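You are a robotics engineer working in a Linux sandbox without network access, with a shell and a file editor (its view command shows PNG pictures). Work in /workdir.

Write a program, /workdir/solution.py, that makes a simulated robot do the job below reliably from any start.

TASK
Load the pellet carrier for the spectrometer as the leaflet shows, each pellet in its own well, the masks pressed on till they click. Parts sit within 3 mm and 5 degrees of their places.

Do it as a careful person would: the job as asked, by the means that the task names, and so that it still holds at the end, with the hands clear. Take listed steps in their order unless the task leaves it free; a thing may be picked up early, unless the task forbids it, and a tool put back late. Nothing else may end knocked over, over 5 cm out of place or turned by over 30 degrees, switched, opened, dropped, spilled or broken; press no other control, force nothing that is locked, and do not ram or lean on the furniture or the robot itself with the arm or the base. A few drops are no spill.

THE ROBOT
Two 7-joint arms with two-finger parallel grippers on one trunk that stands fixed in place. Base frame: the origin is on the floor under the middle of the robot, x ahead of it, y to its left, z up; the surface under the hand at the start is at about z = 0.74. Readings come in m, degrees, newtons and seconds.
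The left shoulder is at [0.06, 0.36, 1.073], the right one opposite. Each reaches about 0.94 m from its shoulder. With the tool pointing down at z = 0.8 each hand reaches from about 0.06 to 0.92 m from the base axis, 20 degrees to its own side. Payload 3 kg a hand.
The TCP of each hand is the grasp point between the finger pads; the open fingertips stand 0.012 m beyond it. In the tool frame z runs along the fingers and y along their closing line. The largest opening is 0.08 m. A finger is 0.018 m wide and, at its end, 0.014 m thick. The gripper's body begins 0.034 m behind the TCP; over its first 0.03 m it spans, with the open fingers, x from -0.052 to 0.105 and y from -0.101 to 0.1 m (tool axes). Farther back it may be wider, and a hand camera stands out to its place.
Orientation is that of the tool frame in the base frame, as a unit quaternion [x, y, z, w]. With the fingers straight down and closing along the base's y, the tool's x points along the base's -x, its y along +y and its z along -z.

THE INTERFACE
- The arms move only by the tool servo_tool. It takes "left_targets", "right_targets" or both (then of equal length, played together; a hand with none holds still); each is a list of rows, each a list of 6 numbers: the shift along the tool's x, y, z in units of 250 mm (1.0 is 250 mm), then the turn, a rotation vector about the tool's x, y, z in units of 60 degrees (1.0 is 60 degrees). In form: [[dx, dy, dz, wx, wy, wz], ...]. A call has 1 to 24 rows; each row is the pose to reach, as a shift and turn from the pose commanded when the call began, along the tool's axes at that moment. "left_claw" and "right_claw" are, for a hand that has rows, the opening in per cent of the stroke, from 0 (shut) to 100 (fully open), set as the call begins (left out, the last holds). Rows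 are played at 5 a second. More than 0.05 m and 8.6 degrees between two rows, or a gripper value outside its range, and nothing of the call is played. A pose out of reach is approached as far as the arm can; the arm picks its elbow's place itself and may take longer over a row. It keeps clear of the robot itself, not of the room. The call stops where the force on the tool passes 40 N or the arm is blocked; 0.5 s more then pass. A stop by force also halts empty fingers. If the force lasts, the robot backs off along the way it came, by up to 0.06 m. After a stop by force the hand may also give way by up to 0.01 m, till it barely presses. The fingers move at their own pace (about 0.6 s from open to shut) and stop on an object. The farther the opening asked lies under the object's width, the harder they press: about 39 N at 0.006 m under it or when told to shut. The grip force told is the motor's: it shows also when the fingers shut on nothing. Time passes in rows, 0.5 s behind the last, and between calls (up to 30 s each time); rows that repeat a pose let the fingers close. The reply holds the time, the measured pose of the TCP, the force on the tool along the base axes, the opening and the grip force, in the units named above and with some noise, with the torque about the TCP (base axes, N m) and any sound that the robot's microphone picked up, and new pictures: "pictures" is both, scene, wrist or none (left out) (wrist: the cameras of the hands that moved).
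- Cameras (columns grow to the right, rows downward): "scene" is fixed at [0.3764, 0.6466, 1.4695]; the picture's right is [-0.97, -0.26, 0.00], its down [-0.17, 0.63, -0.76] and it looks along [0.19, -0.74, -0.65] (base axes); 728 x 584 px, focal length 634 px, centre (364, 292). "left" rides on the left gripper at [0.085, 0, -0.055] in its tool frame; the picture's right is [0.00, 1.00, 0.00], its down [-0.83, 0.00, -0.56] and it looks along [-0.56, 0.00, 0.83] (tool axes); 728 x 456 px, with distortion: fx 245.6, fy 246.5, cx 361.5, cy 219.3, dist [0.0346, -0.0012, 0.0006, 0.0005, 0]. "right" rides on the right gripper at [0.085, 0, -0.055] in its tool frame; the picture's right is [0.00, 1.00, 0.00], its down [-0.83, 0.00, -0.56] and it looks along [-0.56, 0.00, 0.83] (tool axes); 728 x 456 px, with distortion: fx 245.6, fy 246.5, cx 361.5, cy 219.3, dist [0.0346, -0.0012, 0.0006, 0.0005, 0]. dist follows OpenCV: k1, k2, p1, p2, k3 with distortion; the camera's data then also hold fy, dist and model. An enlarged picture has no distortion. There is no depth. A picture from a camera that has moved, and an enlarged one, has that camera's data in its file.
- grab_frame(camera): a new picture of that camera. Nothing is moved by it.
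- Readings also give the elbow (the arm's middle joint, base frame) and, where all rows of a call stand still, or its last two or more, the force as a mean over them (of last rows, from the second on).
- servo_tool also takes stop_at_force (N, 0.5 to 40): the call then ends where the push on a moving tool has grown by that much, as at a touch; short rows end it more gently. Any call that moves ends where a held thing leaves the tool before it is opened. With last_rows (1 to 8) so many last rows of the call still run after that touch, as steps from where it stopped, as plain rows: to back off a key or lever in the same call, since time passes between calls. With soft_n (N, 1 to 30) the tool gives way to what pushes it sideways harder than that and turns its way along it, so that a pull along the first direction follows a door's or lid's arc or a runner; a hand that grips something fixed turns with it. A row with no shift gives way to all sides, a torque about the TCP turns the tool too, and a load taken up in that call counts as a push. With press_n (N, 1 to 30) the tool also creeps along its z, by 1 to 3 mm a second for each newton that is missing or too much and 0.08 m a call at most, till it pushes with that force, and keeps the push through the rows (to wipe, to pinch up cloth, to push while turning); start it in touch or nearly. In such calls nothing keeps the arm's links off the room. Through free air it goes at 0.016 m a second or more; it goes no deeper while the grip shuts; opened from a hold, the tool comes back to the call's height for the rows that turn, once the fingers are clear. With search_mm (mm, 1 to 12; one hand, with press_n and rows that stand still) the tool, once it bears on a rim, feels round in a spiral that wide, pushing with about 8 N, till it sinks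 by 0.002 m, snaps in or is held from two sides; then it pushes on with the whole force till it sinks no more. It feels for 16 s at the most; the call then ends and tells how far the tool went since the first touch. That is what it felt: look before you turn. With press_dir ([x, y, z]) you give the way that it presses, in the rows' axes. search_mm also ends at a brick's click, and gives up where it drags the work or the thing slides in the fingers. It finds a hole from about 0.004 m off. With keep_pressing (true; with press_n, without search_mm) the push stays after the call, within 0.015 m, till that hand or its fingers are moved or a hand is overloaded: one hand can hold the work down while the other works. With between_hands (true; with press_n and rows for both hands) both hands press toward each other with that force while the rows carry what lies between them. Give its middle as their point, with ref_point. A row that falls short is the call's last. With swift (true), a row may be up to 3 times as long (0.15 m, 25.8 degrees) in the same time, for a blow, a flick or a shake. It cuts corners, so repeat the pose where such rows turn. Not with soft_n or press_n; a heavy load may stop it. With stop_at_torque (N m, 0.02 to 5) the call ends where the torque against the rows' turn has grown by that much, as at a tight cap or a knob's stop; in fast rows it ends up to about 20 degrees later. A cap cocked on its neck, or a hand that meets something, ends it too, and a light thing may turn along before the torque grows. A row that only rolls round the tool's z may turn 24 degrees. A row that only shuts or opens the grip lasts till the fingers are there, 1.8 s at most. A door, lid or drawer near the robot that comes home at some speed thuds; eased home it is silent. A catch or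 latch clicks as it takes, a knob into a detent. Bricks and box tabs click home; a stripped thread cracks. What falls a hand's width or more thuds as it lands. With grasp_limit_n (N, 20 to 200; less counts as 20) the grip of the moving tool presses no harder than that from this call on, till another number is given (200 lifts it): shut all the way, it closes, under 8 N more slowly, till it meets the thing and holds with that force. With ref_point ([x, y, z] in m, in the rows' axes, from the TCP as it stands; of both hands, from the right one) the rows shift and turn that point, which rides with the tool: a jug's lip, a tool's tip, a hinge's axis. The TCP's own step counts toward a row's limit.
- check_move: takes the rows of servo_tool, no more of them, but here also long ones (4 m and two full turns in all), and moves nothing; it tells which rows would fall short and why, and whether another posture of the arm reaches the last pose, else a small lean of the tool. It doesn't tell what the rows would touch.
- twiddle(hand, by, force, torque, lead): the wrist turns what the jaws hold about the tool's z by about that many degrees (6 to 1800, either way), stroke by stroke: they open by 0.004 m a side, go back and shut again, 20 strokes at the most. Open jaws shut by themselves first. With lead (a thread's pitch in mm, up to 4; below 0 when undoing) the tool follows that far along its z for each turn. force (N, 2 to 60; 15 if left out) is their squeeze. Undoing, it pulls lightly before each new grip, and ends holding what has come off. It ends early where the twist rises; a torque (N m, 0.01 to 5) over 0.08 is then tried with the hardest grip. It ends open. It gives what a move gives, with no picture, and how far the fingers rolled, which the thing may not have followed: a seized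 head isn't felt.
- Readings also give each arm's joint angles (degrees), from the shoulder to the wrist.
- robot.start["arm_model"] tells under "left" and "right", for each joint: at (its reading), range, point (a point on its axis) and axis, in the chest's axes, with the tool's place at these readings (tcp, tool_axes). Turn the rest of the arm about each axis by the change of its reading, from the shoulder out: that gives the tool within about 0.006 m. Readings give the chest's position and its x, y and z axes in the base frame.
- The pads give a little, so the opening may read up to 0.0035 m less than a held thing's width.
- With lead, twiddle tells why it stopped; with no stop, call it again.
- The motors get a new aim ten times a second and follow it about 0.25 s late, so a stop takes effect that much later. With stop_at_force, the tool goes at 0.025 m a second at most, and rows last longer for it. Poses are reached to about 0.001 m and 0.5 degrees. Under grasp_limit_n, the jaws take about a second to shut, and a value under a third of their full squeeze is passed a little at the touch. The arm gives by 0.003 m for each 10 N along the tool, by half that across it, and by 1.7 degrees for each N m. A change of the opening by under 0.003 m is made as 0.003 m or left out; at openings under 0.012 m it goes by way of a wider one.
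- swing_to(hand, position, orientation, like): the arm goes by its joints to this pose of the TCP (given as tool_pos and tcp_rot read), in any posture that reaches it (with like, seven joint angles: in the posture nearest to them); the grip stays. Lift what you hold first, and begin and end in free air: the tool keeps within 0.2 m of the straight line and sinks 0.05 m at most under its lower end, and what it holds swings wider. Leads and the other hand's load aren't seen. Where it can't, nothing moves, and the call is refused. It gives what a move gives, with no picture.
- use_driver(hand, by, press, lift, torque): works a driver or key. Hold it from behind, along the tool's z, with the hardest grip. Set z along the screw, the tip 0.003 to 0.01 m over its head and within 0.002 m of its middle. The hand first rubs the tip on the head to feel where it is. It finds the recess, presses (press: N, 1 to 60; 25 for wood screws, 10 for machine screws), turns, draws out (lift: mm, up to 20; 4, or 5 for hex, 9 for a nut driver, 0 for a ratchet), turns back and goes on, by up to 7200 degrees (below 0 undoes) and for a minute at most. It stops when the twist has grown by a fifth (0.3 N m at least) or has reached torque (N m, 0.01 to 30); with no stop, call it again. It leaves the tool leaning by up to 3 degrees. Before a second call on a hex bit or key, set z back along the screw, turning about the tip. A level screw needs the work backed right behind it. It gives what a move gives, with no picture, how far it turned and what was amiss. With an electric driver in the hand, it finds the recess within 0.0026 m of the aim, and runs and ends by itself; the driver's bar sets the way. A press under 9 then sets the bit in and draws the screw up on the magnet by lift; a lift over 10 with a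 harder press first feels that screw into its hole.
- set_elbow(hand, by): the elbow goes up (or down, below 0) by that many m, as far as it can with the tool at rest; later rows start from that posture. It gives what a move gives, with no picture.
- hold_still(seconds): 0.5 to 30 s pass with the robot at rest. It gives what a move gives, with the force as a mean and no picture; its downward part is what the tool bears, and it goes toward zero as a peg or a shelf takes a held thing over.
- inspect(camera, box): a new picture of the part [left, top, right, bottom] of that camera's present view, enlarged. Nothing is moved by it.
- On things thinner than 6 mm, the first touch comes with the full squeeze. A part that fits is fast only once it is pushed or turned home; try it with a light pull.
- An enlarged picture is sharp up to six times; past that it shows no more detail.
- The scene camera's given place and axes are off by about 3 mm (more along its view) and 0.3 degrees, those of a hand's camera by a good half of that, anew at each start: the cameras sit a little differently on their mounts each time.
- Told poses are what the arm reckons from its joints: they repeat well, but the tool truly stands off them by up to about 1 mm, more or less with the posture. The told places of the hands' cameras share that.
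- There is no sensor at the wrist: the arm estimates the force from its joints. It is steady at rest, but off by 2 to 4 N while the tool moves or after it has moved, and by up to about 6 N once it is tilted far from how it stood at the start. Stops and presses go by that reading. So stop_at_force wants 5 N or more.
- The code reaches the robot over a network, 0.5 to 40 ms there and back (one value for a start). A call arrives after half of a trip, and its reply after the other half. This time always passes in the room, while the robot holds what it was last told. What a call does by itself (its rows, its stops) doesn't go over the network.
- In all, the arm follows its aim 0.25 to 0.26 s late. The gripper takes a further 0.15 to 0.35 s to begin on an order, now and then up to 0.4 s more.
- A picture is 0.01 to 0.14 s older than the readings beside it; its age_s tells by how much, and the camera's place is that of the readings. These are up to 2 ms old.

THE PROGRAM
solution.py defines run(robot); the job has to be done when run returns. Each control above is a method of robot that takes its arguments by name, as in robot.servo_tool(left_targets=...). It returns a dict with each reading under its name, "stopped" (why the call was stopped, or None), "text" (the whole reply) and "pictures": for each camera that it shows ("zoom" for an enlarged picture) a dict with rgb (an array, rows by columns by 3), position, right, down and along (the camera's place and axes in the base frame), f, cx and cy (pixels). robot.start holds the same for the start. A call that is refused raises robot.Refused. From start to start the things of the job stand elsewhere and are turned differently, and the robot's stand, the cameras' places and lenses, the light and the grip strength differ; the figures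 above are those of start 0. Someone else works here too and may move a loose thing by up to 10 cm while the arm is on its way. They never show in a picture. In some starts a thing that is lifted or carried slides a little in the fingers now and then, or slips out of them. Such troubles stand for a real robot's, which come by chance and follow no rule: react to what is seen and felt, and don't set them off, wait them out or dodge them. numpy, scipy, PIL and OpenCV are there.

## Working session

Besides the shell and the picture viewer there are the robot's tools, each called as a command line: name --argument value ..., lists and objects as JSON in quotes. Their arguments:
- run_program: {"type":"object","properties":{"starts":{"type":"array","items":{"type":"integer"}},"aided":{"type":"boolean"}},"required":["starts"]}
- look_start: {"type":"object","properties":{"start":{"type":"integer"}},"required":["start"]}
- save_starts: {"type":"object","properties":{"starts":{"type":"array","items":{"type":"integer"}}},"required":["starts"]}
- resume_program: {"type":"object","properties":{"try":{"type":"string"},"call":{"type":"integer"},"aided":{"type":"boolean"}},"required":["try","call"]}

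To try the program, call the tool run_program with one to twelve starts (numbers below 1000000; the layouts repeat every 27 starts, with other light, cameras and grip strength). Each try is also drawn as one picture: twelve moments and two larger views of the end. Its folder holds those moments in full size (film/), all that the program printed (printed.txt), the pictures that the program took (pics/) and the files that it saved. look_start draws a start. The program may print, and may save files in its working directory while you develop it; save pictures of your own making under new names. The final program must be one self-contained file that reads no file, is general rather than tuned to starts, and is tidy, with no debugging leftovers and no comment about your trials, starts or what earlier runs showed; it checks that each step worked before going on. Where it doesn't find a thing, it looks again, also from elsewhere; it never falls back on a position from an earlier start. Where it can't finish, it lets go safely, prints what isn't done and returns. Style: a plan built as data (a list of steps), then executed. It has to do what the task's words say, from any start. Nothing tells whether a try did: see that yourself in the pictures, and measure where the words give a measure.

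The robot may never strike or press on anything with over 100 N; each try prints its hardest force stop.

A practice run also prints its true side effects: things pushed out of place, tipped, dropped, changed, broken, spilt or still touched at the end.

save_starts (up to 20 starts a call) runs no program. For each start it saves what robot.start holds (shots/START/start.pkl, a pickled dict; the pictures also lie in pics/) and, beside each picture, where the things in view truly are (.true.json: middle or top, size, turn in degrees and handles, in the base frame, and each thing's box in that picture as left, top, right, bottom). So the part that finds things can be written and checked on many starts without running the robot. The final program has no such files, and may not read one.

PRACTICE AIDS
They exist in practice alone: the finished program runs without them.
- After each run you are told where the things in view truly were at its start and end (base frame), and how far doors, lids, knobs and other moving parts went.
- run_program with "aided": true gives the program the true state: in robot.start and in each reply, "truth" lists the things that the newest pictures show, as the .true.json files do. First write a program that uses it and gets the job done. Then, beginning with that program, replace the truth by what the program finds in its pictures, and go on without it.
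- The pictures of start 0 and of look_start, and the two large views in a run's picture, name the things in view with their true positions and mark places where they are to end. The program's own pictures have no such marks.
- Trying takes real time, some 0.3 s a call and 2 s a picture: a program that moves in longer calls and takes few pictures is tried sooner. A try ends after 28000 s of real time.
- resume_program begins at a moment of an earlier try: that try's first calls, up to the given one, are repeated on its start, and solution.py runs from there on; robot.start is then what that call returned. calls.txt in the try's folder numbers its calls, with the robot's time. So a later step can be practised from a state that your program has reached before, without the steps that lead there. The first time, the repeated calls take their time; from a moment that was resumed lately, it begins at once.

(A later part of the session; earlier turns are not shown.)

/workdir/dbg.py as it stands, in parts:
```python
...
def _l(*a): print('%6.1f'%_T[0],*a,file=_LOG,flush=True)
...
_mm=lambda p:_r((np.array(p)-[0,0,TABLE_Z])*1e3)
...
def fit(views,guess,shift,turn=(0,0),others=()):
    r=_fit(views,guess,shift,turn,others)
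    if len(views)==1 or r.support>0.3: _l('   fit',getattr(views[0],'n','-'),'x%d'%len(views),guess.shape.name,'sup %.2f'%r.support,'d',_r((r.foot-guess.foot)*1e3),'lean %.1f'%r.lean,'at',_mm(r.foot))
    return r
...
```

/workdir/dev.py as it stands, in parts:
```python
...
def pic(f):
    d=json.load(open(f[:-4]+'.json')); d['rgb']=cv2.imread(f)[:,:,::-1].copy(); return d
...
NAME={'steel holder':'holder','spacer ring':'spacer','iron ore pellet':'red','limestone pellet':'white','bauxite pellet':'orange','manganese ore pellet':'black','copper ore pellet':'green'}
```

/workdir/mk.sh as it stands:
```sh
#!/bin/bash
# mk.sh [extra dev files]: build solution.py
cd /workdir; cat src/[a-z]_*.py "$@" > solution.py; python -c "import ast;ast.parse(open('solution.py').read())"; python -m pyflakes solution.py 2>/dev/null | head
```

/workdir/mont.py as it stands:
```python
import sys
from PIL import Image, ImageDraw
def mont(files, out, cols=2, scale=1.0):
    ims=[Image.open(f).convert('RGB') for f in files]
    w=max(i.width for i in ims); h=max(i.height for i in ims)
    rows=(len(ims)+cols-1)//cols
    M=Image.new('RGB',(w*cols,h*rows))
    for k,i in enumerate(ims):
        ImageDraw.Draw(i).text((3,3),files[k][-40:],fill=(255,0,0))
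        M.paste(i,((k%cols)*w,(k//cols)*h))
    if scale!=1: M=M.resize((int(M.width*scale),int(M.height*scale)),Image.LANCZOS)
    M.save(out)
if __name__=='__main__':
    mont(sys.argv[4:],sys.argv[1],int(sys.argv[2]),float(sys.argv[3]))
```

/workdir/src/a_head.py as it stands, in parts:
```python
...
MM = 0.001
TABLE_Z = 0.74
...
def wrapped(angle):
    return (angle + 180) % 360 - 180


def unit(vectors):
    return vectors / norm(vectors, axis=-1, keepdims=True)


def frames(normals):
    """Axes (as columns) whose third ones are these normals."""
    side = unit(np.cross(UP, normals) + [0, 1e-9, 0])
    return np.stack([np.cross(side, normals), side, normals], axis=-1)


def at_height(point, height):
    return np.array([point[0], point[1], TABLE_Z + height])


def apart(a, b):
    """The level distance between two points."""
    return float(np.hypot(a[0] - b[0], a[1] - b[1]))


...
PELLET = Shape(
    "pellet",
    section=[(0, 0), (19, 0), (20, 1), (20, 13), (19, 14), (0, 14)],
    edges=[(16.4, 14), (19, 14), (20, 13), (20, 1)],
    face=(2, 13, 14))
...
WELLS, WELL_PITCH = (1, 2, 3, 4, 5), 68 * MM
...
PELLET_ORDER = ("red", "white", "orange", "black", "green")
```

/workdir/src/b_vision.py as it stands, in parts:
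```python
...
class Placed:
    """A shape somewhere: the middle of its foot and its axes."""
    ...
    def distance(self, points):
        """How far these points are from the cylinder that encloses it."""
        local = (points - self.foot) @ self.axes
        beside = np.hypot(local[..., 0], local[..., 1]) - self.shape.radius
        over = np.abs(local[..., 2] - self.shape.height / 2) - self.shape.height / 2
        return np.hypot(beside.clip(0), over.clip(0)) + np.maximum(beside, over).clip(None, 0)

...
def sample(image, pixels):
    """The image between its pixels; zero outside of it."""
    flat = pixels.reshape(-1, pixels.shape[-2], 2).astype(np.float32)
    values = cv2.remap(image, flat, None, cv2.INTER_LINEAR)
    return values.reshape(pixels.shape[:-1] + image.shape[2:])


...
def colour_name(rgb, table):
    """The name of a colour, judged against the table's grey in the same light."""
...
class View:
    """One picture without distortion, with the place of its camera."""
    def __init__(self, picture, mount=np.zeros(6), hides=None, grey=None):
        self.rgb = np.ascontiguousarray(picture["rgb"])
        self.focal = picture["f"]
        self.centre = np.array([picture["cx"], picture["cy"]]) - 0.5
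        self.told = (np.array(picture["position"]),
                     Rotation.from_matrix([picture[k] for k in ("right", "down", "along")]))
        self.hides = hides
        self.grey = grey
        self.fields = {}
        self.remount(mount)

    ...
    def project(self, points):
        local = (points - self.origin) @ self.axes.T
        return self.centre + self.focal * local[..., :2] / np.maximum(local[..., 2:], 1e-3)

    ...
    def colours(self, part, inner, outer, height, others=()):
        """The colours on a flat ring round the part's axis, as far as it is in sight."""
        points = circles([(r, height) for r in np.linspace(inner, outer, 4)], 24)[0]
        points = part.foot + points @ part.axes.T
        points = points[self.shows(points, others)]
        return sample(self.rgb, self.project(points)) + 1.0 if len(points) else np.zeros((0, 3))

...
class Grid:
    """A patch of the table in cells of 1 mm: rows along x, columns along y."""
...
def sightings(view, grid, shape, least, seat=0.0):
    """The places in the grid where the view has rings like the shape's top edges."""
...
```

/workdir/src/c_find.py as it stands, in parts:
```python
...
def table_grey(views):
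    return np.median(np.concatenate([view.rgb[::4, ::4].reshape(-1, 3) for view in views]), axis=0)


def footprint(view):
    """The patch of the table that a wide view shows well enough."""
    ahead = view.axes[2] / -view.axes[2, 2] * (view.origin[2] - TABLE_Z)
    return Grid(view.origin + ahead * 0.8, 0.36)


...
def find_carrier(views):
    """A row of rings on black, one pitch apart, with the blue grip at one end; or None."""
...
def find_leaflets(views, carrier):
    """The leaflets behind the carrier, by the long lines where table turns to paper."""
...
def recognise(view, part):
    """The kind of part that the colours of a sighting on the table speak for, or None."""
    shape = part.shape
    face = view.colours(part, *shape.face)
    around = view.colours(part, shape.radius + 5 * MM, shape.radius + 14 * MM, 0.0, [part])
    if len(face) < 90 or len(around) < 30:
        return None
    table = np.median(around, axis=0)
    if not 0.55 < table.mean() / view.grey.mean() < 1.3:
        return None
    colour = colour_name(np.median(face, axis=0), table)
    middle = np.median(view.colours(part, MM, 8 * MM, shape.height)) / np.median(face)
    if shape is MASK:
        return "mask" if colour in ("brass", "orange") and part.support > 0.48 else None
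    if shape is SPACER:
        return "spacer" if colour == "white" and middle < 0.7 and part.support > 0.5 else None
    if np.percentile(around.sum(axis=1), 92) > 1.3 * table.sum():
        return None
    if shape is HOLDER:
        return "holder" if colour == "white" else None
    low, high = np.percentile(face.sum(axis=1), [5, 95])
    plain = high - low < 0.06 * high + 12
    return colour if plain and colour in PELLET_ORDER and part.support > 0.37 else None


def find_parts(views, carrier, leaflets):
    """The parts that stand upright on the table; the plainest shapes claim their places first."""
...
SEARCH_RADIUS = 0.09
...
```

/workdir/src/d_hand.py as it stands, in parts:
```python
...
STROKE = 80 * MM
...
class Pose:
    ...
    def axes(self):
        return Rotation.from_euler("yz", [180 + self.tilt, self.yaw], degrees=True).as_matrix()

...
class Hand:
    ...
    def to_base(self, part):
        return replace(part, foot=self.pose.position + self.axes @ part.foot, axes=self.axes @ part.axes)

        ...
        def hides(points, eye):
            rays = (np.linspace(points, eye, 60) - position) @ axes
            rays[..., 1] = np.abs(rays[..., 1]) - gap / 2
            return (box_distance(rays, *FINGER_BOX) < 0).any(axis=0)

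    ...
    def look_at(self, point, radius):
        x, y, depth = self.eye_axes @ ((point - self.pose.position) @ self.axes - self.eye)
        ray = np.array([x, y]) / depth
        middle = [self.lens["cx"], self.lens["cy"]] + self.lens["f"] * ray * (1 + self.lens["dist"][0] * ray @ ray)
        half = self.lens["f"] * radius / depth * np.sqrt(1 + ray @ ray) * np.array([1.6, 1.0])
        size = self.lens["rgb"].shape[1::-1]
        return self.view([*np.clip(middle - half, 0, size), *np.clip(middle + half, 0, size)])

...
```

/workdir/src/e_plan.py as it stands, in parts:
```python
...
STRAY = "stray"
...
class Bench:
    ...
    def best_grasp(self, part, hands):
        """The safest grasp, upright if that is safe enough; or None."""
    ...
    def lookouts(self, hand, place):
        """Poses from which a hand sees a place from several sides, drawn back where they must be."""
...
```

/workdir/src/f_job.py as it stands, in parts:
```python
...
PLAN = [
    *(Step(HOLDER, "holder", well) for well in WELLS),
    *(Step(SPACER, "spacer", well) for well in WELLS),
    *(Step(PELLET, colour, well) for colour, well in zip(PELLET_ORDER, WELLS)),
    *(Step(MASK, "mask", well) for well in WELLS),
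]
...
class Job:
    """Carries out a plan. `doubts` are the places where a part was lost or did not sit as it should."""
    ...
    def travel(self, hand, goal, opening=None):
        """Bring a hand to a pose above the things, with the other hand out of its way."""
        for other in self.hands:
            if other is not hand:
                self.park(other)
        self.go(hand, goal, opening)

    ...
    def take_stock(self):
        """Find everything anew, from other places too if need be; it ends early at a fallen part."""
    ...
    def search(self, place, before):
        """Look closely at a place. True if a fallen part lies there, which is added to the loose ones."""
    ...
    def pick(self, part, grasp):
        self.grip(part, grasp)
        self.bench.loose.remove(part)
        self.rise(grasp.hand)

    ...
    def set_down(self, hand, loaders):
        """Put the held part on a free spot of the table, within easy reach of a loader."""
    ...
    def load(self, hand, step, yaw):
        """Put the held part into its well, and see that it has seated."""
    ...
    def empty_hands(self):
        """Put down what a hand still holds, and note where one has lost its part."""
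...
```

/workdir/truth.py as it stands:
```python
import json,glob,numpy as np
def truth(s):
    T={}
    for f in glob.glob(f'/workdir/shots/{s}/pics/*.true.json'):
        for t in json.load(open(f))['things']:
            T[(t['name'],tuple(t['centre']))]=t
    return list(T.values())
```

View /tmp/m.png

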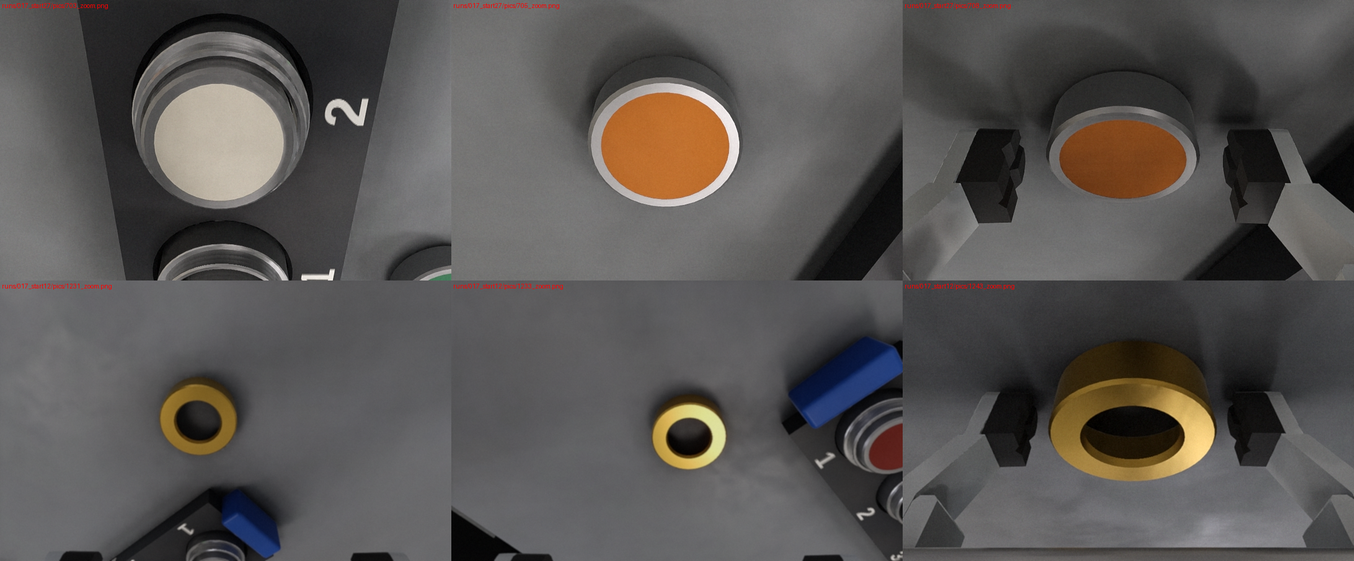

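```bash
cd /workdir && tail -3 runs/017_start27/calls.txt | cut -c1-200; cat runs/017_start27/pics/703_zoom.json | head -c 600; echo; grep -n "inspect" runs/017_start27/calls.txt | sed -n '150,153p' | cut -c1-200; ls runs/017_start27/pics | tail -2
```

```text
935 1759.6 s servo_tool
936 1762.1 s servo_tool
937 1763.5 s swing_to
{"position": [0.6139, -0.1482, 0.8847], "right": [-0.9999, 0.0073, -0.0069], "down": [0.0021, 0.8275, 0.5615], "along": [0.0098, 0.5614, -0.8275], "f": 693.8, "cx": 362.8, "cy": 333.3, "age_s": 0.034}
459:459 817.3 s inspect
461:461 820.5 s inspect
463:463 823.8 s inspect
465:465 828.9 s inspect
998_zoom.json
998_zoom.png
```

```bash
cd /workdir && cat > zs.py <<'E'
import sys,glob,os
def zooms(run,t0,t1):
    fs=sorted(glob.glob(f'/workdir/runs/{run}/pics/*_zoom.png'),key=lambda f:int(os.path.basename(f).split('_')[0]))
    ts=[float(l.split()[1]) for l in open(f'/workdir/runs/{run}/calls.txt') if l.rstrip().endswith('inspect')]
    return [f for f,t in zip(fs,ts) if t0<=t<=t1]
if __name__=='__main__': print(' '.join(os.path.relpath(f) for f in zooms(sys.argv[1],float(sys.argv[2]),float(sys.argv[3]))))
E
python zs.py 017_start27 1187 1210; python zs.py 017_start12 2250 2292;  python mont.py /tmp/m.png 3 0.62 $(python zs.py 017_start27 1187 1210 | cut -d' ' -f1-3) $(python zs.py 017_start12 2250 2292 | cut -d' ' -f1,2,5)
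```

```text
runs/017_start27/pics/760_zoom.png runs/017_start27/pics/762_zoom.png runs/017_start27/pics/764_zoom.png runs/017_start27/pics/766_zoom.png
runs/017_start12/pics/1301_zoom.png runs/017_start12/pics/1303_zoom.png runs/017_start12/pics/1305_zoom.png runs/017_start12/pics/1307_zoom.png runs/017_start12/pics/1313_zoom.png
```

View /tmp/m.png

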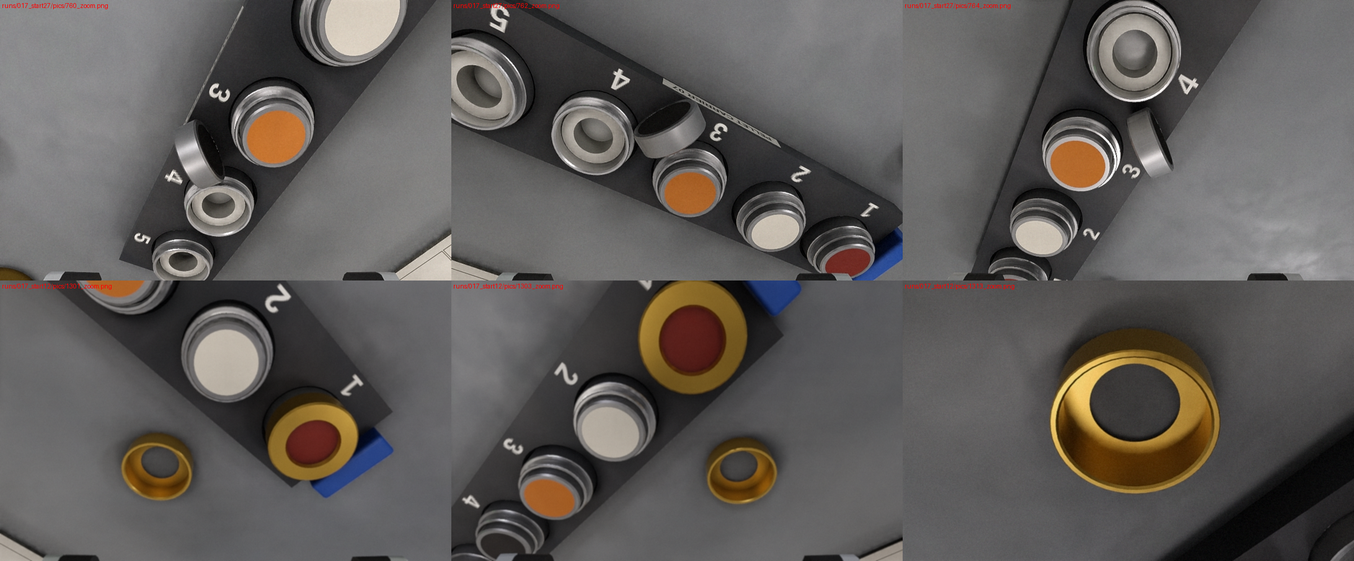

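```bash
cd /workdir
grep -h "found" runs/01[3-7]_start*/log.txt | awk '$1<60' | cut -c1-120 | sed 's/.*found//' | sort | uniq -c; grep -h found runs/017_start12/log.txt | cut -c1-110 | head -9
cat > t16.py <<'E'
from dev import *
from zs import zooms
# what recognise sees of each true pellet in the first survey of a run
def survey(run,t0=0,t1=45):
    vs=[View(pic(f)) for f in zooms(run,t0,t1)][:8]
    for own in (vs[:4],vs[4:]):
        g=table_grey(own)
        for v in own: v.grey=g
    return vs
if __name__=='__main__':
  for run,t0,t1,xy in (('017_start27',0,45,(0.727,-0.351)),('017_start12',0,45,(0.67,-0.322)),('017_start12',780,835,(0.67,-0.322))):
    vs=survey(run,t0,t1); print(run,len(vs))
    for k,v in enumerate(vs):
        for p in sightings(v,footprint(v),PELLET,0.2):
            if apart(p.foot,xy)<0.012:
                face=v.colours(p,*PELLET.face); around=v.colours(p,0.025,0.034,0.0,[p])
                if len(face)<90 or len(around)<30: print(k,'few');continue
                t=np.median(around,axis=0); lo,hi=np.percentile(face.sum(1),[5,95])
                print(k,'sup %.2f'%p.support,recognise(v,p),'face',np.median(face,0),'table',t,'t/g %.2f'%(t.mean()/v.grey.mean()),'ar %.2f'%(np.percentile(around.sum(1),92)/t.sum()),lo,hi)
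E
python t16.py
```

```text
      1  {'mask': 5, 'spacer': 5, 'green': 1, 'orange': 1, 'black': 1, 'red': 1, 'white': 1, 'holder': 5}
      1  {'mask': 5, 'spacer': 5, 'green': 1, 'orange': 1, 'red': 1, 'white': 1, 'black': 1, 'holder': 5}
      1  {'mask': 5, 'spacer': 5, 'green': 1, 'orange': 1, 'white': 1, 'red': 1, 'black': 1, 'holder': 5}
      1  {'mask': 5, 'spacer': 5, 'green': 1, 'red': 1, 'orange': 1, 'white': 1, 'black': 1, 'holder': 5}
      1  {'mask': 5, 'spacer': 5, 'orange': 1, 'black': 1, 'white': 1, 'green': 1, 'red': 1, 'holder': 5}
      1  {'mask': 5, 'spacer': 5, 'orange': 1, 'red': 1, 'white': 1, 'green': 1, 'black': 1, 'holder': 5}
      1  {'mask': 5, 'spacer': 5, 'orange': 1, 'red': 1, 'white': 1, 'green': 1, 'holder': 5}
      1  {'mask': 5, 'spacer': 5, 'orange': 1, 'white': 1, 'red': 1, 'green': 1, 'black': 1, 'holder': 5}
      1  {'mask': 5, 'spacer': 5, 'red': 1, 'orange': 1, 'black': 1, 'white': 1, 'green': 1, 'holder': 5}
      1  {'mask': 5, 'spacer': 5, 'white': 1, 'orange': 1, 'green': 1, 'black': 1, 'red': 1, 'holder': 5}
      1  {'mask': 5, 'spacer': 5, 'white': 1, 'orange': 1, 'red': 1, 'black': 1, 'green': 1, 'holder': 5}
      1  {'mask': 5, 'spacer': 5, 'white': 1, 'orange': 1, 'red': 1, 'green': 1, 'black': 1, 'holder': 5}
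      1  {'mask': 5, 'spacer': 5, 'white': 1, 'red': 1, 'black': 1, 'orange': 1, 'green': 1, 'holder': 5}
      1  {'mask': 5, 'spacer': 5, 'white': 1, 'red': 1, 'orange': 1, 'green': 1, 'black': 1, 'holder': 5}
  24.2 found {'mask': 5, 'spacer': 5, 'green': 1, 'red': 1, 'orange': 1, 'white': 1, 'black': 1, 'holder': 5}
 128.0 found {'mask': 5, 'spacer': 5, 'green': 1, 'red': 1, 'orange': 1, 'white': 1, 'holder': 4}
 203.5 found {'mask': 5, 'spacer': 5, 'green': 1, 'red': 1, 'orange': 1, 'white': 1, 'black': 1, 'holder': 5}
 474.7 found {'mask': 5, 'spacer': 2, 'green': 1, 'red': 1, 'orange': 1, 'white': 1, 'black': 1}
 561.4 found {'mask': 5, 'spacer': 3, 'green': 1, 'red': 1, 'orange': 1, 'white': 1, 'black': 1}
 663.7 found {'mask': 5, 'spacer': 2, 'green': 1, 'red': 1, 'orange': 1, 'white': 1, 'black': 1, 'holder': 1}
 754.0 found {'mask': 5, 'spacer': 3, 'green': 1, 'red': 1, 'orange': 1, 'white': 1}
 901.4 found {'mask': 5, 'spacer': 3, 'green': 1, 'red': 1, 'orange': 1, 'white': 1, 'black': 1}
1115.3 found {'mask': 5, 'green': 1, 'orange': 1, 'white': 1, 'black': 1}
017_start27 8
6 sup 0.48 None face [42. 38. 36.] table [94.5 94.  94. ] t/g 0.79 ar 1.09 101.75 123.25
7 sup 0.50 None face [53. 48. 46.] table [114.5 113.5 113. ] t/g 0.95 ar 1.10 133.0 155.0
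017_start12 8
4 sup 0.50 black face [54. 49. 46.] table [119.  117.5 117.5] t/g 1.06 ar 1.09 135.5 156.0
5 sup 0.46 None face [46. 42. 39.] table [104. 104. 103.] t/g 0.93 ar 1.07 114.5 137.25
6 sup 0.55 black face [47.  42.5 40. ] table [112. 111. 110.] t/g 0.99 ar 1.09 120.0 138.0
7 sup 0.53 None face [41. 37. 35.] table [100.  99.  99.] t/g 0.89 ar 1.12 100.75 122.25
017_start12 7
```

```bash
cd /workdir && cat truth.py | head -30; ls shots | tr '\n' ' '; ls runs/007_start0/pics | grep zoom.png | wc -l
```

```text
import json,glob,numpy as np
def truth(s):
    T={}
    for f in glob.glob(f'/workdir/shots/{s}/pics/*.true.json'):
        for t in json.load(open(f))['things']:
            T[(t['name'],tuple(t['centre']))]=t
    return list(T.values())
0 1 10 11 12 13 2 3 4 5 6 7 8 9 8
```

save_starts --starts '[29,30,31,34,35,36,37,38,39,40,54,55,56,57,58,59,60,61,62,63]'

```text
shots/29: start.pkl, pics/000_scene.true.json, pics/000_right.true.json, pics/000_left.true.json
shots/30: start.pkl, pics/000_scene.true.json, pics/000_right.true.json, pics/000_left.true.json
shots/31: start.pkl, pics/000_scene.true.json, pics/000_right.true.json, pics/000_left.true.json
shots/34: start.pkl, pics/000_scene.true.json, pics/000_right.true.json, pics/000_left.true.json
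shots/35: start.pkl, pics/000_scene.true.json, pics/000_right.true.json, pics/000_left.true.json
shots/36: start.pkl, pics/000_scene.true.json, pics/000_right.true.json, pics/000_left.true.json
shots/37: start.pkl, pics/000_scene.true.json, pics/000_right.true.json, pics/000_left.true.json
shots/38: start.pkl, pics/000_scene.true.json, pics/000_right.true.json, pics/000_left.true.json
shots/39: start.pkl, pics/000_scene.true.json, pics/000_right.true.json, pics/000_left.true.json
shots/40: start.pkl, pics/000_scene.true.json, pics/000_right.true.json, pics/000_left.true.json
shots/54: start.pkl, pics/000_scene.true.json, pics/000_right.true.json, pics/000_left.true.json
shots/55: start.pkl, pics/000_scene.true.json, pics/000_right.true.json, pics/000_left.true.json
shots/56: start.pkl, pics/000_scene.true.json, pics/000_right.true.json, pics/000_left.true.json
shots/57: start.pkl, pics/000_scene.true.json, pics/000_right.true.json, pics/000_left.true.json
shots/58: start.pkl, pics/000_scene.true.json, pics/000_right.true.json, pics/000_left.true.json
shots/59: start.pkl, pics/000_scene.true.json, pics/000_right.true.json, pics/000_left.true.json
shots/60: start.pkl, pics/000_scene.true.json, pics/000_right.true.json, pics/000_left.true.json
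shots/61: start.pkl, pics/000_scene.true.json, pics/000_right.true.json, pics/000_left.true.json
shots/62: start.pkl, pics/000_scene.true.json, pics/000_right.true.json, pics/000_left.true.json
shots/63: start.pkl, pics/000_scene.true.json, pics/000_right.true.json, pics/000_left.true.json
```

```bash
cd /workdir && cat > t17.py <<'E'
from dev import *
import pickle
rows=[]
for s in sorted(map(int,os.listdir('shots'))):
    for side in ('left','right'):
        im=cv2.imread(f'shots/{s}/pics/000_{side}.png')[:,:,::-1].astype(np.float32)[:285,136:592]
        g=np.median(im.reshape(-1,3),0); d=im.sum(2)-cv2.GaussianBlur(im.sum(2),(0,0),2)
        rows.append((s,side[0],*g,1.48*np.median(np.abs(d))))
a=np.array([r[2:] for r in rows])
print('grey',np.percentile(a[:,1],[0,10,50,90,100]),'r/g',np.percentile(a[:,0]/a[:,1],[0,50,100]),'b/g',np.percentile(a[:,2]/a[:,1],[0,50,100]),'noise',np.percentile(a[:,3],[0,10,50,90,100]))
for k in list(np.argsort(-a[:,3])[:8]): print(rows[k][:2],a[k])
print([ (r[0],r[1],round(float(r[5]),1)) for r in rows if r[0]==12])
for k in list(np.argsort(a[:,1])[:4])+list(np.argsort(-a[:,1])[:4]): print(rows[k][:2],a[k])
E
python t17.py
```

```text
grey [ 80.   97.4 116.5 136.6 146. ] r/g [0.8618 0.9925 1.0638] b/g [0.9052 1.     1.1197] noise [2.8453 3.2925 4.7589 7.5805 8.839 ]
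(31, 'r') [148.    143.    142.      8.839]
(38, 'l') [134.     140.     143.       8.7323]
(63, 'l') [94.     96.     96.      8.3831]
(56, 'r') [101.      99.      99.       7.9301]
(10, 'l') [106.     106.     107.       7.8773]
(57, 'r') [101.     106.     103.       7.6141]
(59, 'r') [121.     120.     114.       7.5819]
(30, 'l') [108.     104.     104.       7.5799]
[(12, 'l', 3.6), (12, 'r', 5.9)]
(54, 'l') [79.     80.     82.      6.4756]
(39, 'l') [81.     80.     80.      5.3427]
(7, 'l') [78.     85.     90.      3.5059]
(56, 'l') [96.     92.     90.      3.5328]
(11, 'r') [150.     146.     141.       3.7652]
(31, 'r') [148.    143.    142.      8.839]
(31, 'l') [142.     142.     143.       5.8546]
(29, 'r') [138.     142.     143.       4.8781]
```

```bash
cd /workdir && python - <<'E'
p='src/b_vision.py'; s=open(p).read()
s=s.replace("""        return sample(self.rgb, self.project(points)) + 1.0 if len(points) else np.zeros((0, 3))""","""        return sample(self.smooth, self.project(points)) + 1.0 if len(points) else np.zeros((0, 3))""")
s=s.replace("""        self.focal = picture["f"]
""","""        self.smooth = cv2.GaussianBlur(self.rgb, (0, 0), 1.0)
        self.focal = picture["f"]
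""")
open(p,'w').write(s)
E
cat > t18.py <<'E'
from dev import *
from zs import zooms
import pickle
from multiprocessing import Pool
runs=[os.path.basename(d) for d in sorted(glob.glob('runs/007_*')+glob.glob('runs/01[1-7]_*')+glob.glob('runs/0[2-9]*')) if '015' not in d]
NOISE=float(sys.argv[1]) if len(sys.argv)>1 else 0
def one(run):
    s=int(run.split('start')[1]); fs=zooms(run,0,200)[:8]
    if len(fs)<8: return None
    P=[pic(f) for f in fs]
    if NOISE:
        r=np.random.default_rng(s)
        for p in P: p['rgb']=np.clip(p['rgb']*0.8+r.normal(size=p['rgb'].shape[:2]+(1,))*NOISE+r.normal(size=p['rgb'].shape)*NOISE*.6,0,255).astype(np.uint8)
    vs=[View(p) for p in P]
    for own in (vs[:4],vs[4:]):
        g=table_grey(own)
        for v in own: v.grey=g
    c=find_carrier(vs)
    if c is None: return run,'NO CARRIER',[]
    L=find_leaflets(vs,c); parts=find_parts(vs,c,L)
    cnt=Counter(p.kind for p in parts); want=Counter(st.kind for st in PLAN)
    feats=[]
    for part in parts:
        n=0;m=0
        for v in vs:
            for p in sightings(v,Grid(part.foot,0.06),part.shape,0.2):
                if apart(p.foot,part.foot)<0.008:
                    sh=p.shape; face=v.colours(p,*sh.face); around=v.colours(p,sh.radius+5*MM,sh.radius+14*MM,0.0,[p])
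                    if len(face)<90 or len(around)<30: continue
                    t=np.median(around,axis=0); lo,hi=np.percentile(face.sum(1),[5,95])
                    h,sa,va=cv2.cvtColor(np.float32(np.median(face,0)/t).reshape(1,1,3),cv2.COLOR_RGB2HSV)[0,0]
                    ok=recognise(v,p)==part.kind and p.support>0.33; n+=ok; m+=1
                    feats.append((part.kind,ok,p.support,wrapped(h),sa,va,t.mean()/v.grey.mean(),np.percentile(around.sum(1),92)/t.sum(),(hi-lo)/(0.06*hi+12),np.median(v.colours(p,MM,8*MM,sh.height))/np.median(face)))
        if n<=1 and m>1: print('   weak',run,part.kind,n,m)
    return run,'' if cnt==want and L else f'missing {dict(want-cnt)} extra {dict(cnt-want)} leaflets {len(L)}',feats
if __name__=='__main__':
    R=[r for r in Pool(2).map(one,runs) if r]
    print(len(R),'surveys'); [print(r[0],r[1]) for r in R if r[1]]
    F=[f for r in R for f in r[2]]
    print('kind ok | sup hue sat val t/g around plain middle  (2,50,98 %)')
    for k in ('holder','spacer','mask',*PELLET_ORDER):
        a=np.array([f[1:] for f in F if f[0]==k],float)
        print('%-6s %.2f'%(k,a[:,0].mean()),' | '.join(' '.join('%.2f'%x if j!=2 else '%.0f'%x for x in np.percentile(a[:,j],[2,50,98])) for j in range(1,9)))
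E
time python t18.py
```

```text
   weak 007_start6 black 1 3
   weak 007_start7 red 1 2
   weak 012_start32 black 1 3
   weak 012_start6 black 1 3
   weak 013_start1 black 1 2
   weak 007_start10 black 1 2
   weak 007_start11 holder 1 2
   weak 014_start4 holder 1 3
   weak 017_start13 black 1 5
   weak 017_start28 black 1 2
34 surveys
007_start2 missing {'holder': 1} extra {} leaflets 2
011_start6 missing {'black': 1} extra {} leaflets 2
012_start33 missing {'black': 1} extra {} leaflets 2
kind ok | sup hue sat val t/g around plain middle  (2,50,98 %)
holder 0.98 0.34 0.42 0.49 | -81 19 86 | 0.00 0.02 0.05 | 1.20 1.41 1.65 | 0.69 0.84 1.00 | 1.06 1.10 1.21 | 1.65 3.22 5.56 | 0.66 0.84 1.32
spacer 0.99 0.56 0.69 0.74 | 17 31 58 | 0.02 0.06 0.11 | 1.91 2.13 2.40 | 0.73 0.89 1.04 | 1.06 1.09 1.31 | 0.34 1.00 1.98 | 0.16 0.24 0.43
mask   0.97 0.45 0.66 0.72 | 40 41 43 | 0.61 0.67 0.69 | 1.39 1.58 1.95 | 0.74 0.91 1.06 | 1.06 1.09 1.15 | 0.58 1.25 3.20 | 0.21 0.35 0.49
red    0.91 0.42 0.51 0.64 | 5 6 7 | 0.65 0.68 0.70 | 1.03 1.13 1.27 | 0.70 0.85 1.08 | 1.06 1.09 1.14 | 0.30 0.51 1.19 | 0.97 1.00 1.02
white  0.85 0.34 0.54 0.64 | 29 35 40 | 0.08 0.11 0.15 | 1.91 2.01 2.37 | 0.74 0.90 1.04 | 1.06 1.09 1.21 | 0.17 0.36 1.47 | 0.99 1.00 1.00
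orange 0.95 0.34 0.56 0.65 | 26 27 29 | 0.72 0.75 0.77 | 1.67 1.80 1.87 | 0.74 0.88 1.01 | 1.05 1.09 1.13 | 0.22 0.35 0.67 | 0.99 1.00 1.01
black  0.66 0.33 0.48 0.56 | 16 24 33 | 0.08 0.13 0.17 | 0.42 0.45 0.53 | 0.71 0.85 1.03 | 1.05 1.10 1.26 | 0.57 0.90 2.51 | 1.00 1.00 1.03
green  0.86 0.30 0.49 0.65 | 140 142 144 | 0.40 0.42 0.46 | 1.08 1.17 1.27 | 0.75 0.92 1.07 | 1.05 1.08 1.20 | 0.22 0.35 0.67 | 0.99 1.00 1.01
real	2m36.835s
user	4m37.488s
sys	0m1.853s
```

```bash
cd /workdir && cat > t19.py <<'E'
from dev import *
from zs import zooms
import pickle
from multiprocessing import Pool
runs=[os.path.basename(d) for d in sorted(glob.glob('runs/007_*')+glob.glob('runs/01[1-7]_*')) if '015' not in d]
def one(run):
    s=int(run.split('start')[1]); fs=zooms(run,0,200)[:8]
    if len(fs)<8: return []
    vs=[View(pic(f)) for f in fs]
    for own in (vs[:4],vs[4:]):
        g=table_grey(own)
        for v in own: v.grey=g
    c=find_carrier(vs); L=find_leaflets(vs,c); T=[t for t in truth(s%27) if t['name'] in NAME]
    out=[]
    for k,v in enumerate(vs):
        for p in sightings(v,footprint(v),PELLET,0.33):
            if c.distance(p.foot)<=12*MM or any(l.hides(p.foot,v.origin) for l in L): continue
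            face=v.colours(p,*PELLET.face); around=v.colours(p,0.025,0.034,0.0,[p])
            if len(face)<90 or len(around)<30: continue
            t=np.median(around,axis=0)
            if not 0.55<t.mean()/v.grey.mean()<1.3: continue
            col=colour_name(np.median(face,0),t)
            if col not in PELLET_ORDER: continue
            n=min(T,key=lambda t:apart(t['centre'],p.foot)); d=apart(n['centre'],p.foot)
            out.append(dict(run=run,k=k,foot=p.foot,sup=p.support,col=col,near=NAME[n['name']] if d<0.03 else 'none',d=d,face=face,table=t,ar=np.percentile(around.sum(1),92)/t.sum()))
    return out
if __name__=='__main__':
    pickle.dump(sum(Pool(2).map(one,runs),[]),open('pel.pkl','wb'))
E
python t19.py; cat > t20.py <<'E'
import pickle,numpy as np
from collections import defaultdict
D=pickle.load(open('pel.pkl','rb')); G=defaultdict(list)
for r in D:
    f=r['face'].sum(1); lo,hi=np.percentile(f,[5,95]); q1,q3=np.percentile(f,[20,80])
    if r['ar']<1.3: G[(r['col'],r['near'] if r['d']<0.01 or r['near']!=r['col'] else 'off')].append((r['sup'],(hi-lo)/r['table'].sum(),(hi-lo)/hi,np.median(f)/r['table'].sum()))
for k,a in sorted(G.items()):
    a=np.array(a); print('%-22s %3d'%(k,len(a)),' | '.join(' '.join('%.2f'%x for x in np.percentile(a[:,j],[0,5,50,95,100])) for j in range(4)))
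E
python t20.py
```

```text
('black', 'black')      93 0.33 0.43 0.49 0.55 0.59 | 0.03 0.04 0.06 0.15 0.17 | 0.07 0.09 0.12 0.27 0.29 | 0.38 0.39 0.42 0.46 0.50
('black', 'none')      311 0.33 0.34 0.37 0.39 0.42 | 0.65 0.74 0.87 1.04 1.14 | 0.56 0.63 0.74 0.86 0.89 | 0.36 0.44 0.54 0.63 0.69
('black', 'spacer')    323 0.34 0.44 0.48 0.52 0.55 | 1.30 1.42 1.68 1.89 2.06 | 0.65 0.72 0.83 0.87 0.92 | 0.33 0.44 0.55 0.73 0.76
('green', 'green')      97 0.33 0.34 0.52 0.62 0.66 | 0.02 0.02 0.03 0.06 0.07 | 0.02 0.02 0.04 0.06 0.07 | 0.83 0.84 0.90 0.96 1.06
('green', 'off')         3 0.46 0.46 0.49 0.49 0.49 | 0.03 0.03 0.03 0.04 0.04 | 0.03 0.03 0.03 0.04 0.04 | 0.91 0.91 0.92 0.93 0.93
('orange', 'none')      84 0.34 0.37 0.41 0.44 0.46 | 0.53 0.67 0.74 0.92 0.95 | 0.64 0.75 0.84 0.89 0.91 | 0.71 0.76 0.80 0.98 0.99
('orange', 'orange')   100 0.34 0.39 0.57 0.64 0.65 | 0.01 0.02 0.04 0.06 0.08 | 0.01 0.02 0.03 0.06 0.07 | 1.04 1.05 1.10 1.15 1.17
('red', 'red')          92 0.34 0.48 0.52 0.59 0.63 | 0.02 0.03 0.04 0.09 0.14 | 0.03 0.04 0.06 0.11 0.18 | 0.59 0.60 0.65 0.72 0.74
('white', 'holder')      3 0.34 0.34 0.34 0.34 0.34 | 0.36 0.38 0.59 0.62 0.62 | 0.31 0.32 0.39 0.41 0.41 | 1.05 1.07 1.26 1.26 1.26
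('white', 'off')         4 0.43 0.43 0.43 0.44 0.44 | 0.16 0.16 0.17 0.19 0.19 | 0.08 0.08 0.09 0.10 0.10 | 1.89 1.89 1.89 1.90 1.91
('white', 'spacer')      3 0.46 0.46 0.48 0.49 0.49 | 1.07 1.08 1.16 1.21 1.21 | 0.59 0.59 0.61 0.62 0.62 | 1.02 1.02 1.02 1.03 1.03
('white', 'white')     102 0.35 0.43 0.55 0.64 0.66 | 0.02 0.03 0.05 0.19 0.28 | 0.01 0.02 0.03 0.09 0.14 | 1.77 1.81 1.91 2.18 2.25
```

```bash
cd /workdir && python - <<'E'
p='src/c_find.py'; s=open(p).read()
s=s.replace("plain = high - low < 0.06 * high + 12","plain = high - low < 0.25 * table.sum()")
open(p,'w').write(s)
E
cat > mkcases.py <<'E'
# rebuild the inputs of each close search of a run from its log and pictures -> cases/RUN.pkl
from dev import *
from zs import zooms
import re,ast,pickle
from multiprocessing import Pool
def one(run):
    L=open(f'runs/{run}/log.txt').read().split('\n'); mount={'l':np.zeros(6),'r':np.zeros(6)}; loaded={w:[] for w in WELLS}; out=[]; seen=Counter()
    allz=zooms(run,0,1e9); ts=[float(l.split()[1]) for l in open(f'runs/{run}/calls.txt') if l.rstrip().endswith('inspect')]
    bench=None
    for i,l in enumerate(L):
        if not l.strip(): continue
        t=float(l[:7])
        if m:=re.search(r'calib (\w)\w+ (\[.*?\]) (\[.*?\])',l): mount[m[1]]=np.r_[np.array(ast.literal_eval(m[2]))*MM,np.radians(ast.literal_eval(m[3]))]
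        if m:=re.search(r'finish (.*) in well (\d)',l): loaded[int(m[2])].append(m[1].split()[-1])
        if ' found ' in l: tf=t; bench=None
        if m:=re.search(r'search (\[.*?\]) missing (.*)',l):
            place=np.array(ast.literal_eval(m[1]))*MM+[0,0,TABLE_Z]; missing=ast.literal_eval(m[2])
            key=(tuple(np.round(place[:2]/0.03)),str(missing),sum(map(len,loaded.values()))); seen[key]+=1
            gos=[]
            for x in L[i+1:i+12]:
                if '   go ' in x: gos.append(x)
                elif not re.search(r'   c\d+ ',x): break
            if seen[key]>1 and not any('count_in' in x for x in L[i:i+25]) or len(gos)<2: continue
            side=gos[0].split()[2]; tg=[float(x[:7]) for x in gos]
            fs=[f for f,tz in zip(allz,ts) if tg[0]-0.3<=tz<=tg[-1]+0.6]
            if bench is None:
                sv=[f for f,tz in zip(allz,ts) if tz<=tf+0.3][-8:]
                vs=[View(pic(f),mount['l' if k<4 else 'r']) for k,f in enumerate(sv)]
                grey={'l':table_grey(vs[:4]),'r':table_grey(vs[4:])}
                for k,v in enumerate(vs): v.grey=grey['l' if k<4 else 'r']
                c=find_carrier(vs)
                if c is None: continue
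                bench=(c.wells,[(p.shape.name,p.foot) for p in find_parts(vs,c,find_leaflets(vs,c))])
            res=None
            for x in L[i+1:i+40]:
                if ' search ' in x or 'take_stock' in x or 'advance' in x: break
                if 'count_in' in x: res=x.split('count_in ')[1]; break
            out.append(dict(run=run,t=t,files=fs,mount=mount[side],grey=grey[side],place=place,missing=missing,wells=dict(bench[0]),loose=bench[1],loaded={w:list(v) for w,v in loaded.items()},res=res))
    pickle.dump(out,open(f'cases/{run}.pkl','wb')); return run,len(out)
if __name__=='__main__':
    os.makedirs('cases',exist_ok=True); print(Pool(2).map(one,sys.argv[1:],1))
E
time python mkcases.py 017_start{12,13,27,28} 014_start{3,4,7,8}
```

```text
[('017_start12', 30), ('017_start13', 9), ('017_start27', 23), ('017_start28', 25), ('014_start3', 12), ('014_start4', 9), ('014_start7', 16), ('014_start8', 9)]
real	6m12.941s
user	11m40.349s
sys	0m16.225s
```

```bash
cd /workdir && sed -n '/2014.4 c1135 count_in/,/SETBACK/p' runs/017_start28/log.txt | grep -v "   fit.*x4" | sed 's/, /,/g' | awk '!/ go /|| /  *-?[1-9][0-9]? q/' | cut -c1-130 | head -30; grep -E "grip mask|SETBACK grip" runs/017_start28/log.txt | sed 's/, /,/g' | cut -c1-70 | head -16
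```

```text
2014.4 c1135 count_in mask [666.1,-120.1,8.0] lean 180 sup 0.71
2014.4 c1135 advance mask in well 4
2014.4 c1135 grip stray mask [666.1,-120.1,16.5] lean 180 right yaw 167 tilt -32 aside 1 raised 0.0000 risk 27.0
2025.8    go r [0.67,-0.13,0.83] 167 -32 q [-17,70,56,69,-32,89,-133]
2033.8 c1140 set_down right
2037.5    go r [0.47,-0.12,0.83] 104 50 q [7,35,39,121,-62,83,-18]
2045.4 c1146 take_stock doubts [[664.4,-118.9,25.0],[475.2,-132.2,0.0]]
2074.2 found {'mask': 1}
2074.2 c1166 search [475.2,-132.2,0.0] missing {'mask': 1}
2096.1 c1174 count_in mask [474.8,-128.4,25.9] lean 89 sup 0.49
2096.1 c1174 advance mask in well 4
2096.1 c1174 grip stray mask [472.7,-120.1,25.8] lean 89 right yaw 100 tilt -25 aside 0 raised 0.0000 risk 17.3
2104.4    go r [0.48,-0.13,0.83] 100 -25 q [-43,34,60,145,-13,16,-76]
2111.8 c1179 set_down right
2115.0    go r [0.47,-0.13,0.83] 104 50 q [19,30,25,122,-55,76,-22]
2123.6 c1185 take_stock doubts [[664.4,-118.9,25.0],[475.2,-132.2,25.0],[474.9,-131.9,0.0]]
2150.0 found {'mask': 2}
2150.0 c1205 search [474.9,-131.9,0.0] missing {}
2171.6 c1213 search [475.2,-132.2,25.0] missing {}
2190.4 c1222 search [664.4,-118.9,25.0] missing {}
2209.4 c1231 advance mask in well 4
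2209.4 c1231 grip mask mask [474.9,-135.5,-1.1] lean 0 left yaw -145 tilt 0 aside 0 raised 0.0000 risk 0.1
2226.1    fit p1237 x1 mask sup 0.67 d [-0.2,-0.6,-0.4] lean 0.0 at [474.7,-136.1,-1.6]
2230.5    fit p1239 x1 mask sup 0.57 d [-0.3,-0.1,0.2] lean 0.0 at [474.4,-136.2,-1.4]
2234.4 c1242 load mask in well 4 left -89
2236.8    fit p1244 x1 pellet sup 0.68 d [1.3,-2.8,-1.2] lean 0.0 at [596.6,-180.2,29.8]
2236.8    fit p1244 x1 holder sup 0.57 d [0.4,0.4,0.1] lean 0.0 at [597.0,-179.8,9.1]
2239.6    fit p1246 x1 mask sup 0.53 d [-0.1,0.3,-0.1] lean 0.4 at [597.4,-179.2,58.8]
2243.8    fit p1248 x1 mask sup 0.59 d [-0.2,0.6,0.5] lean 1.2 at [597.1,-179.6,31.9]
2246.4    c1249 l 8 err [0.5,-0.9,-2.5] at [598.0,-180.7,45.1] F [-3.1,3.7,18.9] gap 50.8 {'heard': 'snap'}
1500.6 c847 grip mask mask [698.1,-87.8,0.0] lean 0 left yaw -140 tilt
1537.1 c870 grip mask mask [729.1,-205.0,0.0] lean 0 right yaw 108 til
1617.5 c917 grip mask mask [709.1,33.7,0.0] lean 0 left yaw -122 tilt 
1622.3 SETBACK grip Setback('the mask is not where it was')
1673.7 c947 grip mask mask [589.1,-363.0,0.0] lean 0 right yaw 95 tilt
1713.9 c970 grip mask mask [743.9,-456.6,0.0] lean 0 right yaw 77 tilt
1784.9 c1013 grip mask mask [664.9,-118.9,0.0] lean 0 left yaw -173 ti
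1804.7 SETBACK grip Setback('the mask is not where it was')
1852.8 c1046 grip mask mask [555.0,-461.4,0.0] lean 0 right yaw 73 til
1888.4 c1068 grip mask mask [709.8,33.4,0.0] lean 0 right yaw 126 tilt
1892.1 SETBACK grip Setback('the mask is not where it was')
1945.8 c1100 grip mask mask [664.4,-118.9,0.0] lean 0 right yaw 177 ti
1963.5 SETBACK grip Setback('the mask is not where it was')
2209.4 c1231 grip mask mask [474.9,-135.5,-1.1] lean 0 left yaw -145 t
2252.6 c1256 grip mask mask [709.5,33.8,0.0] lean 0 right yaw 146 tilt
2264.9 SETBACK grip Setback('the mask is not where it was')
```

```bash
cd /workdir && cat > x7.py <<'E'


# ---- development only: turn parts over on purpose and take the close views
import pickle
def run(robot):
    job=Job(robot,PLAN); job.take_stock(); bench=job.bench; out=[]
    def views_of(place,label):
        place=at_height(place,0.025)
        hand,poses=max(((h,bench.lookouts(h,place)) for h in job.hands),key=lambda o:len(o[1])-apart(o[0].shoulder,place))
        vs=[];t0=_T[0]
        for pose in poses:
            job.travel(hand,pose,STROKE); vs.append(hand.look_at(place,SEARCH_RADIUS))
        out.append(dict(label=label,t0=t0,t1=_T[0],mount=hand.mount,grey=hand.grey,place=place,wells=dict(bench.carrier.wells),loose=[(p.shape.name,p.foot) for p in bench.loose if apart(p.foot,place)>0.01]))
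        pickle.dump(out,open('flips.pkl','wb')); return vs
    flip=np.diag([1.,-1,-1])
    def turned(p): return replace(p,foot=p.top,axes=p.axes@flip,kind=STRAY)
    kinds=[['holder','black','white','spacer'],['green','mask','holder','red']][int(robot.start['pictures']['left']['rgb'].sum())%2]
    for kind in kinds:
      try:
        opts=[(g.risk,p,g) for p in bench.loose if p.kind==kind for g in [bench.best_grasp(turned(p),job.hands)] if g]
        _,part,grasp=min(opts,key=lambda o:o[0]); bench.loose.remove(part); part=turned(part); bench.loose.append(part)
        job.pick(part,grasp); hand=grasp.hand; held=hand.held; rel=Job.release; last=[]
        def release(self,h): last.append(h.to_base(h.held)); rel(self,h)
        Job.release=release
        job.set_down(hand,job.hands); spot=bench.loose.pop()
        vs=views_of(spot.foot,kind+' wheel')
        real=replace(turned(last[-1]),kind=STRAY); n=unit(real.axes[:,2]*[1,1,0]); mid=at_height(real.middle,real.shape.radius)
        real=fit(vs,Placed(real.shape,mid-n*real.shape.height/2,frames(n),kind=STRAY),(3,12,5),(10,10))
        _l('WHEEL',kind,'%.2f'%real.support,_mm(real.middle),real.lean)
        if kind=='spacer': bench.loose.append(replace(real,kind='x')); continue
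        part=turned(real); bench.loose.append(part); grasp=bench.best_grasp(part,job.hands)
        job.pick(part,grasp); job.set_down(grasp.hand,job.hands); bench.loose[-1].kind='x'
        views_of(bench.loose[-1].foot,kind+' flipped')
      except Exception as e:
        _l('FAIL',kind,repr(e)); job.empty_hands()
      finally: Job.release=rel
    t0=_T[0]; job.survey((0,0)); _l('SURVEY',t0,_T[0])
E
./mk.sh dbg.py x7.py; python - <<'E'
import cv2
for s in (5,6,7,8,9,10,3,4): print(s,int(cv2.imread(f'/workdir/shots/{s}/pics/000_left.png').sum())%2,end='; ')
E
```

```text
5 1; 6 0; 7 1; 8 1; 9 1; 10 0; 3 0; 4 1; 
```

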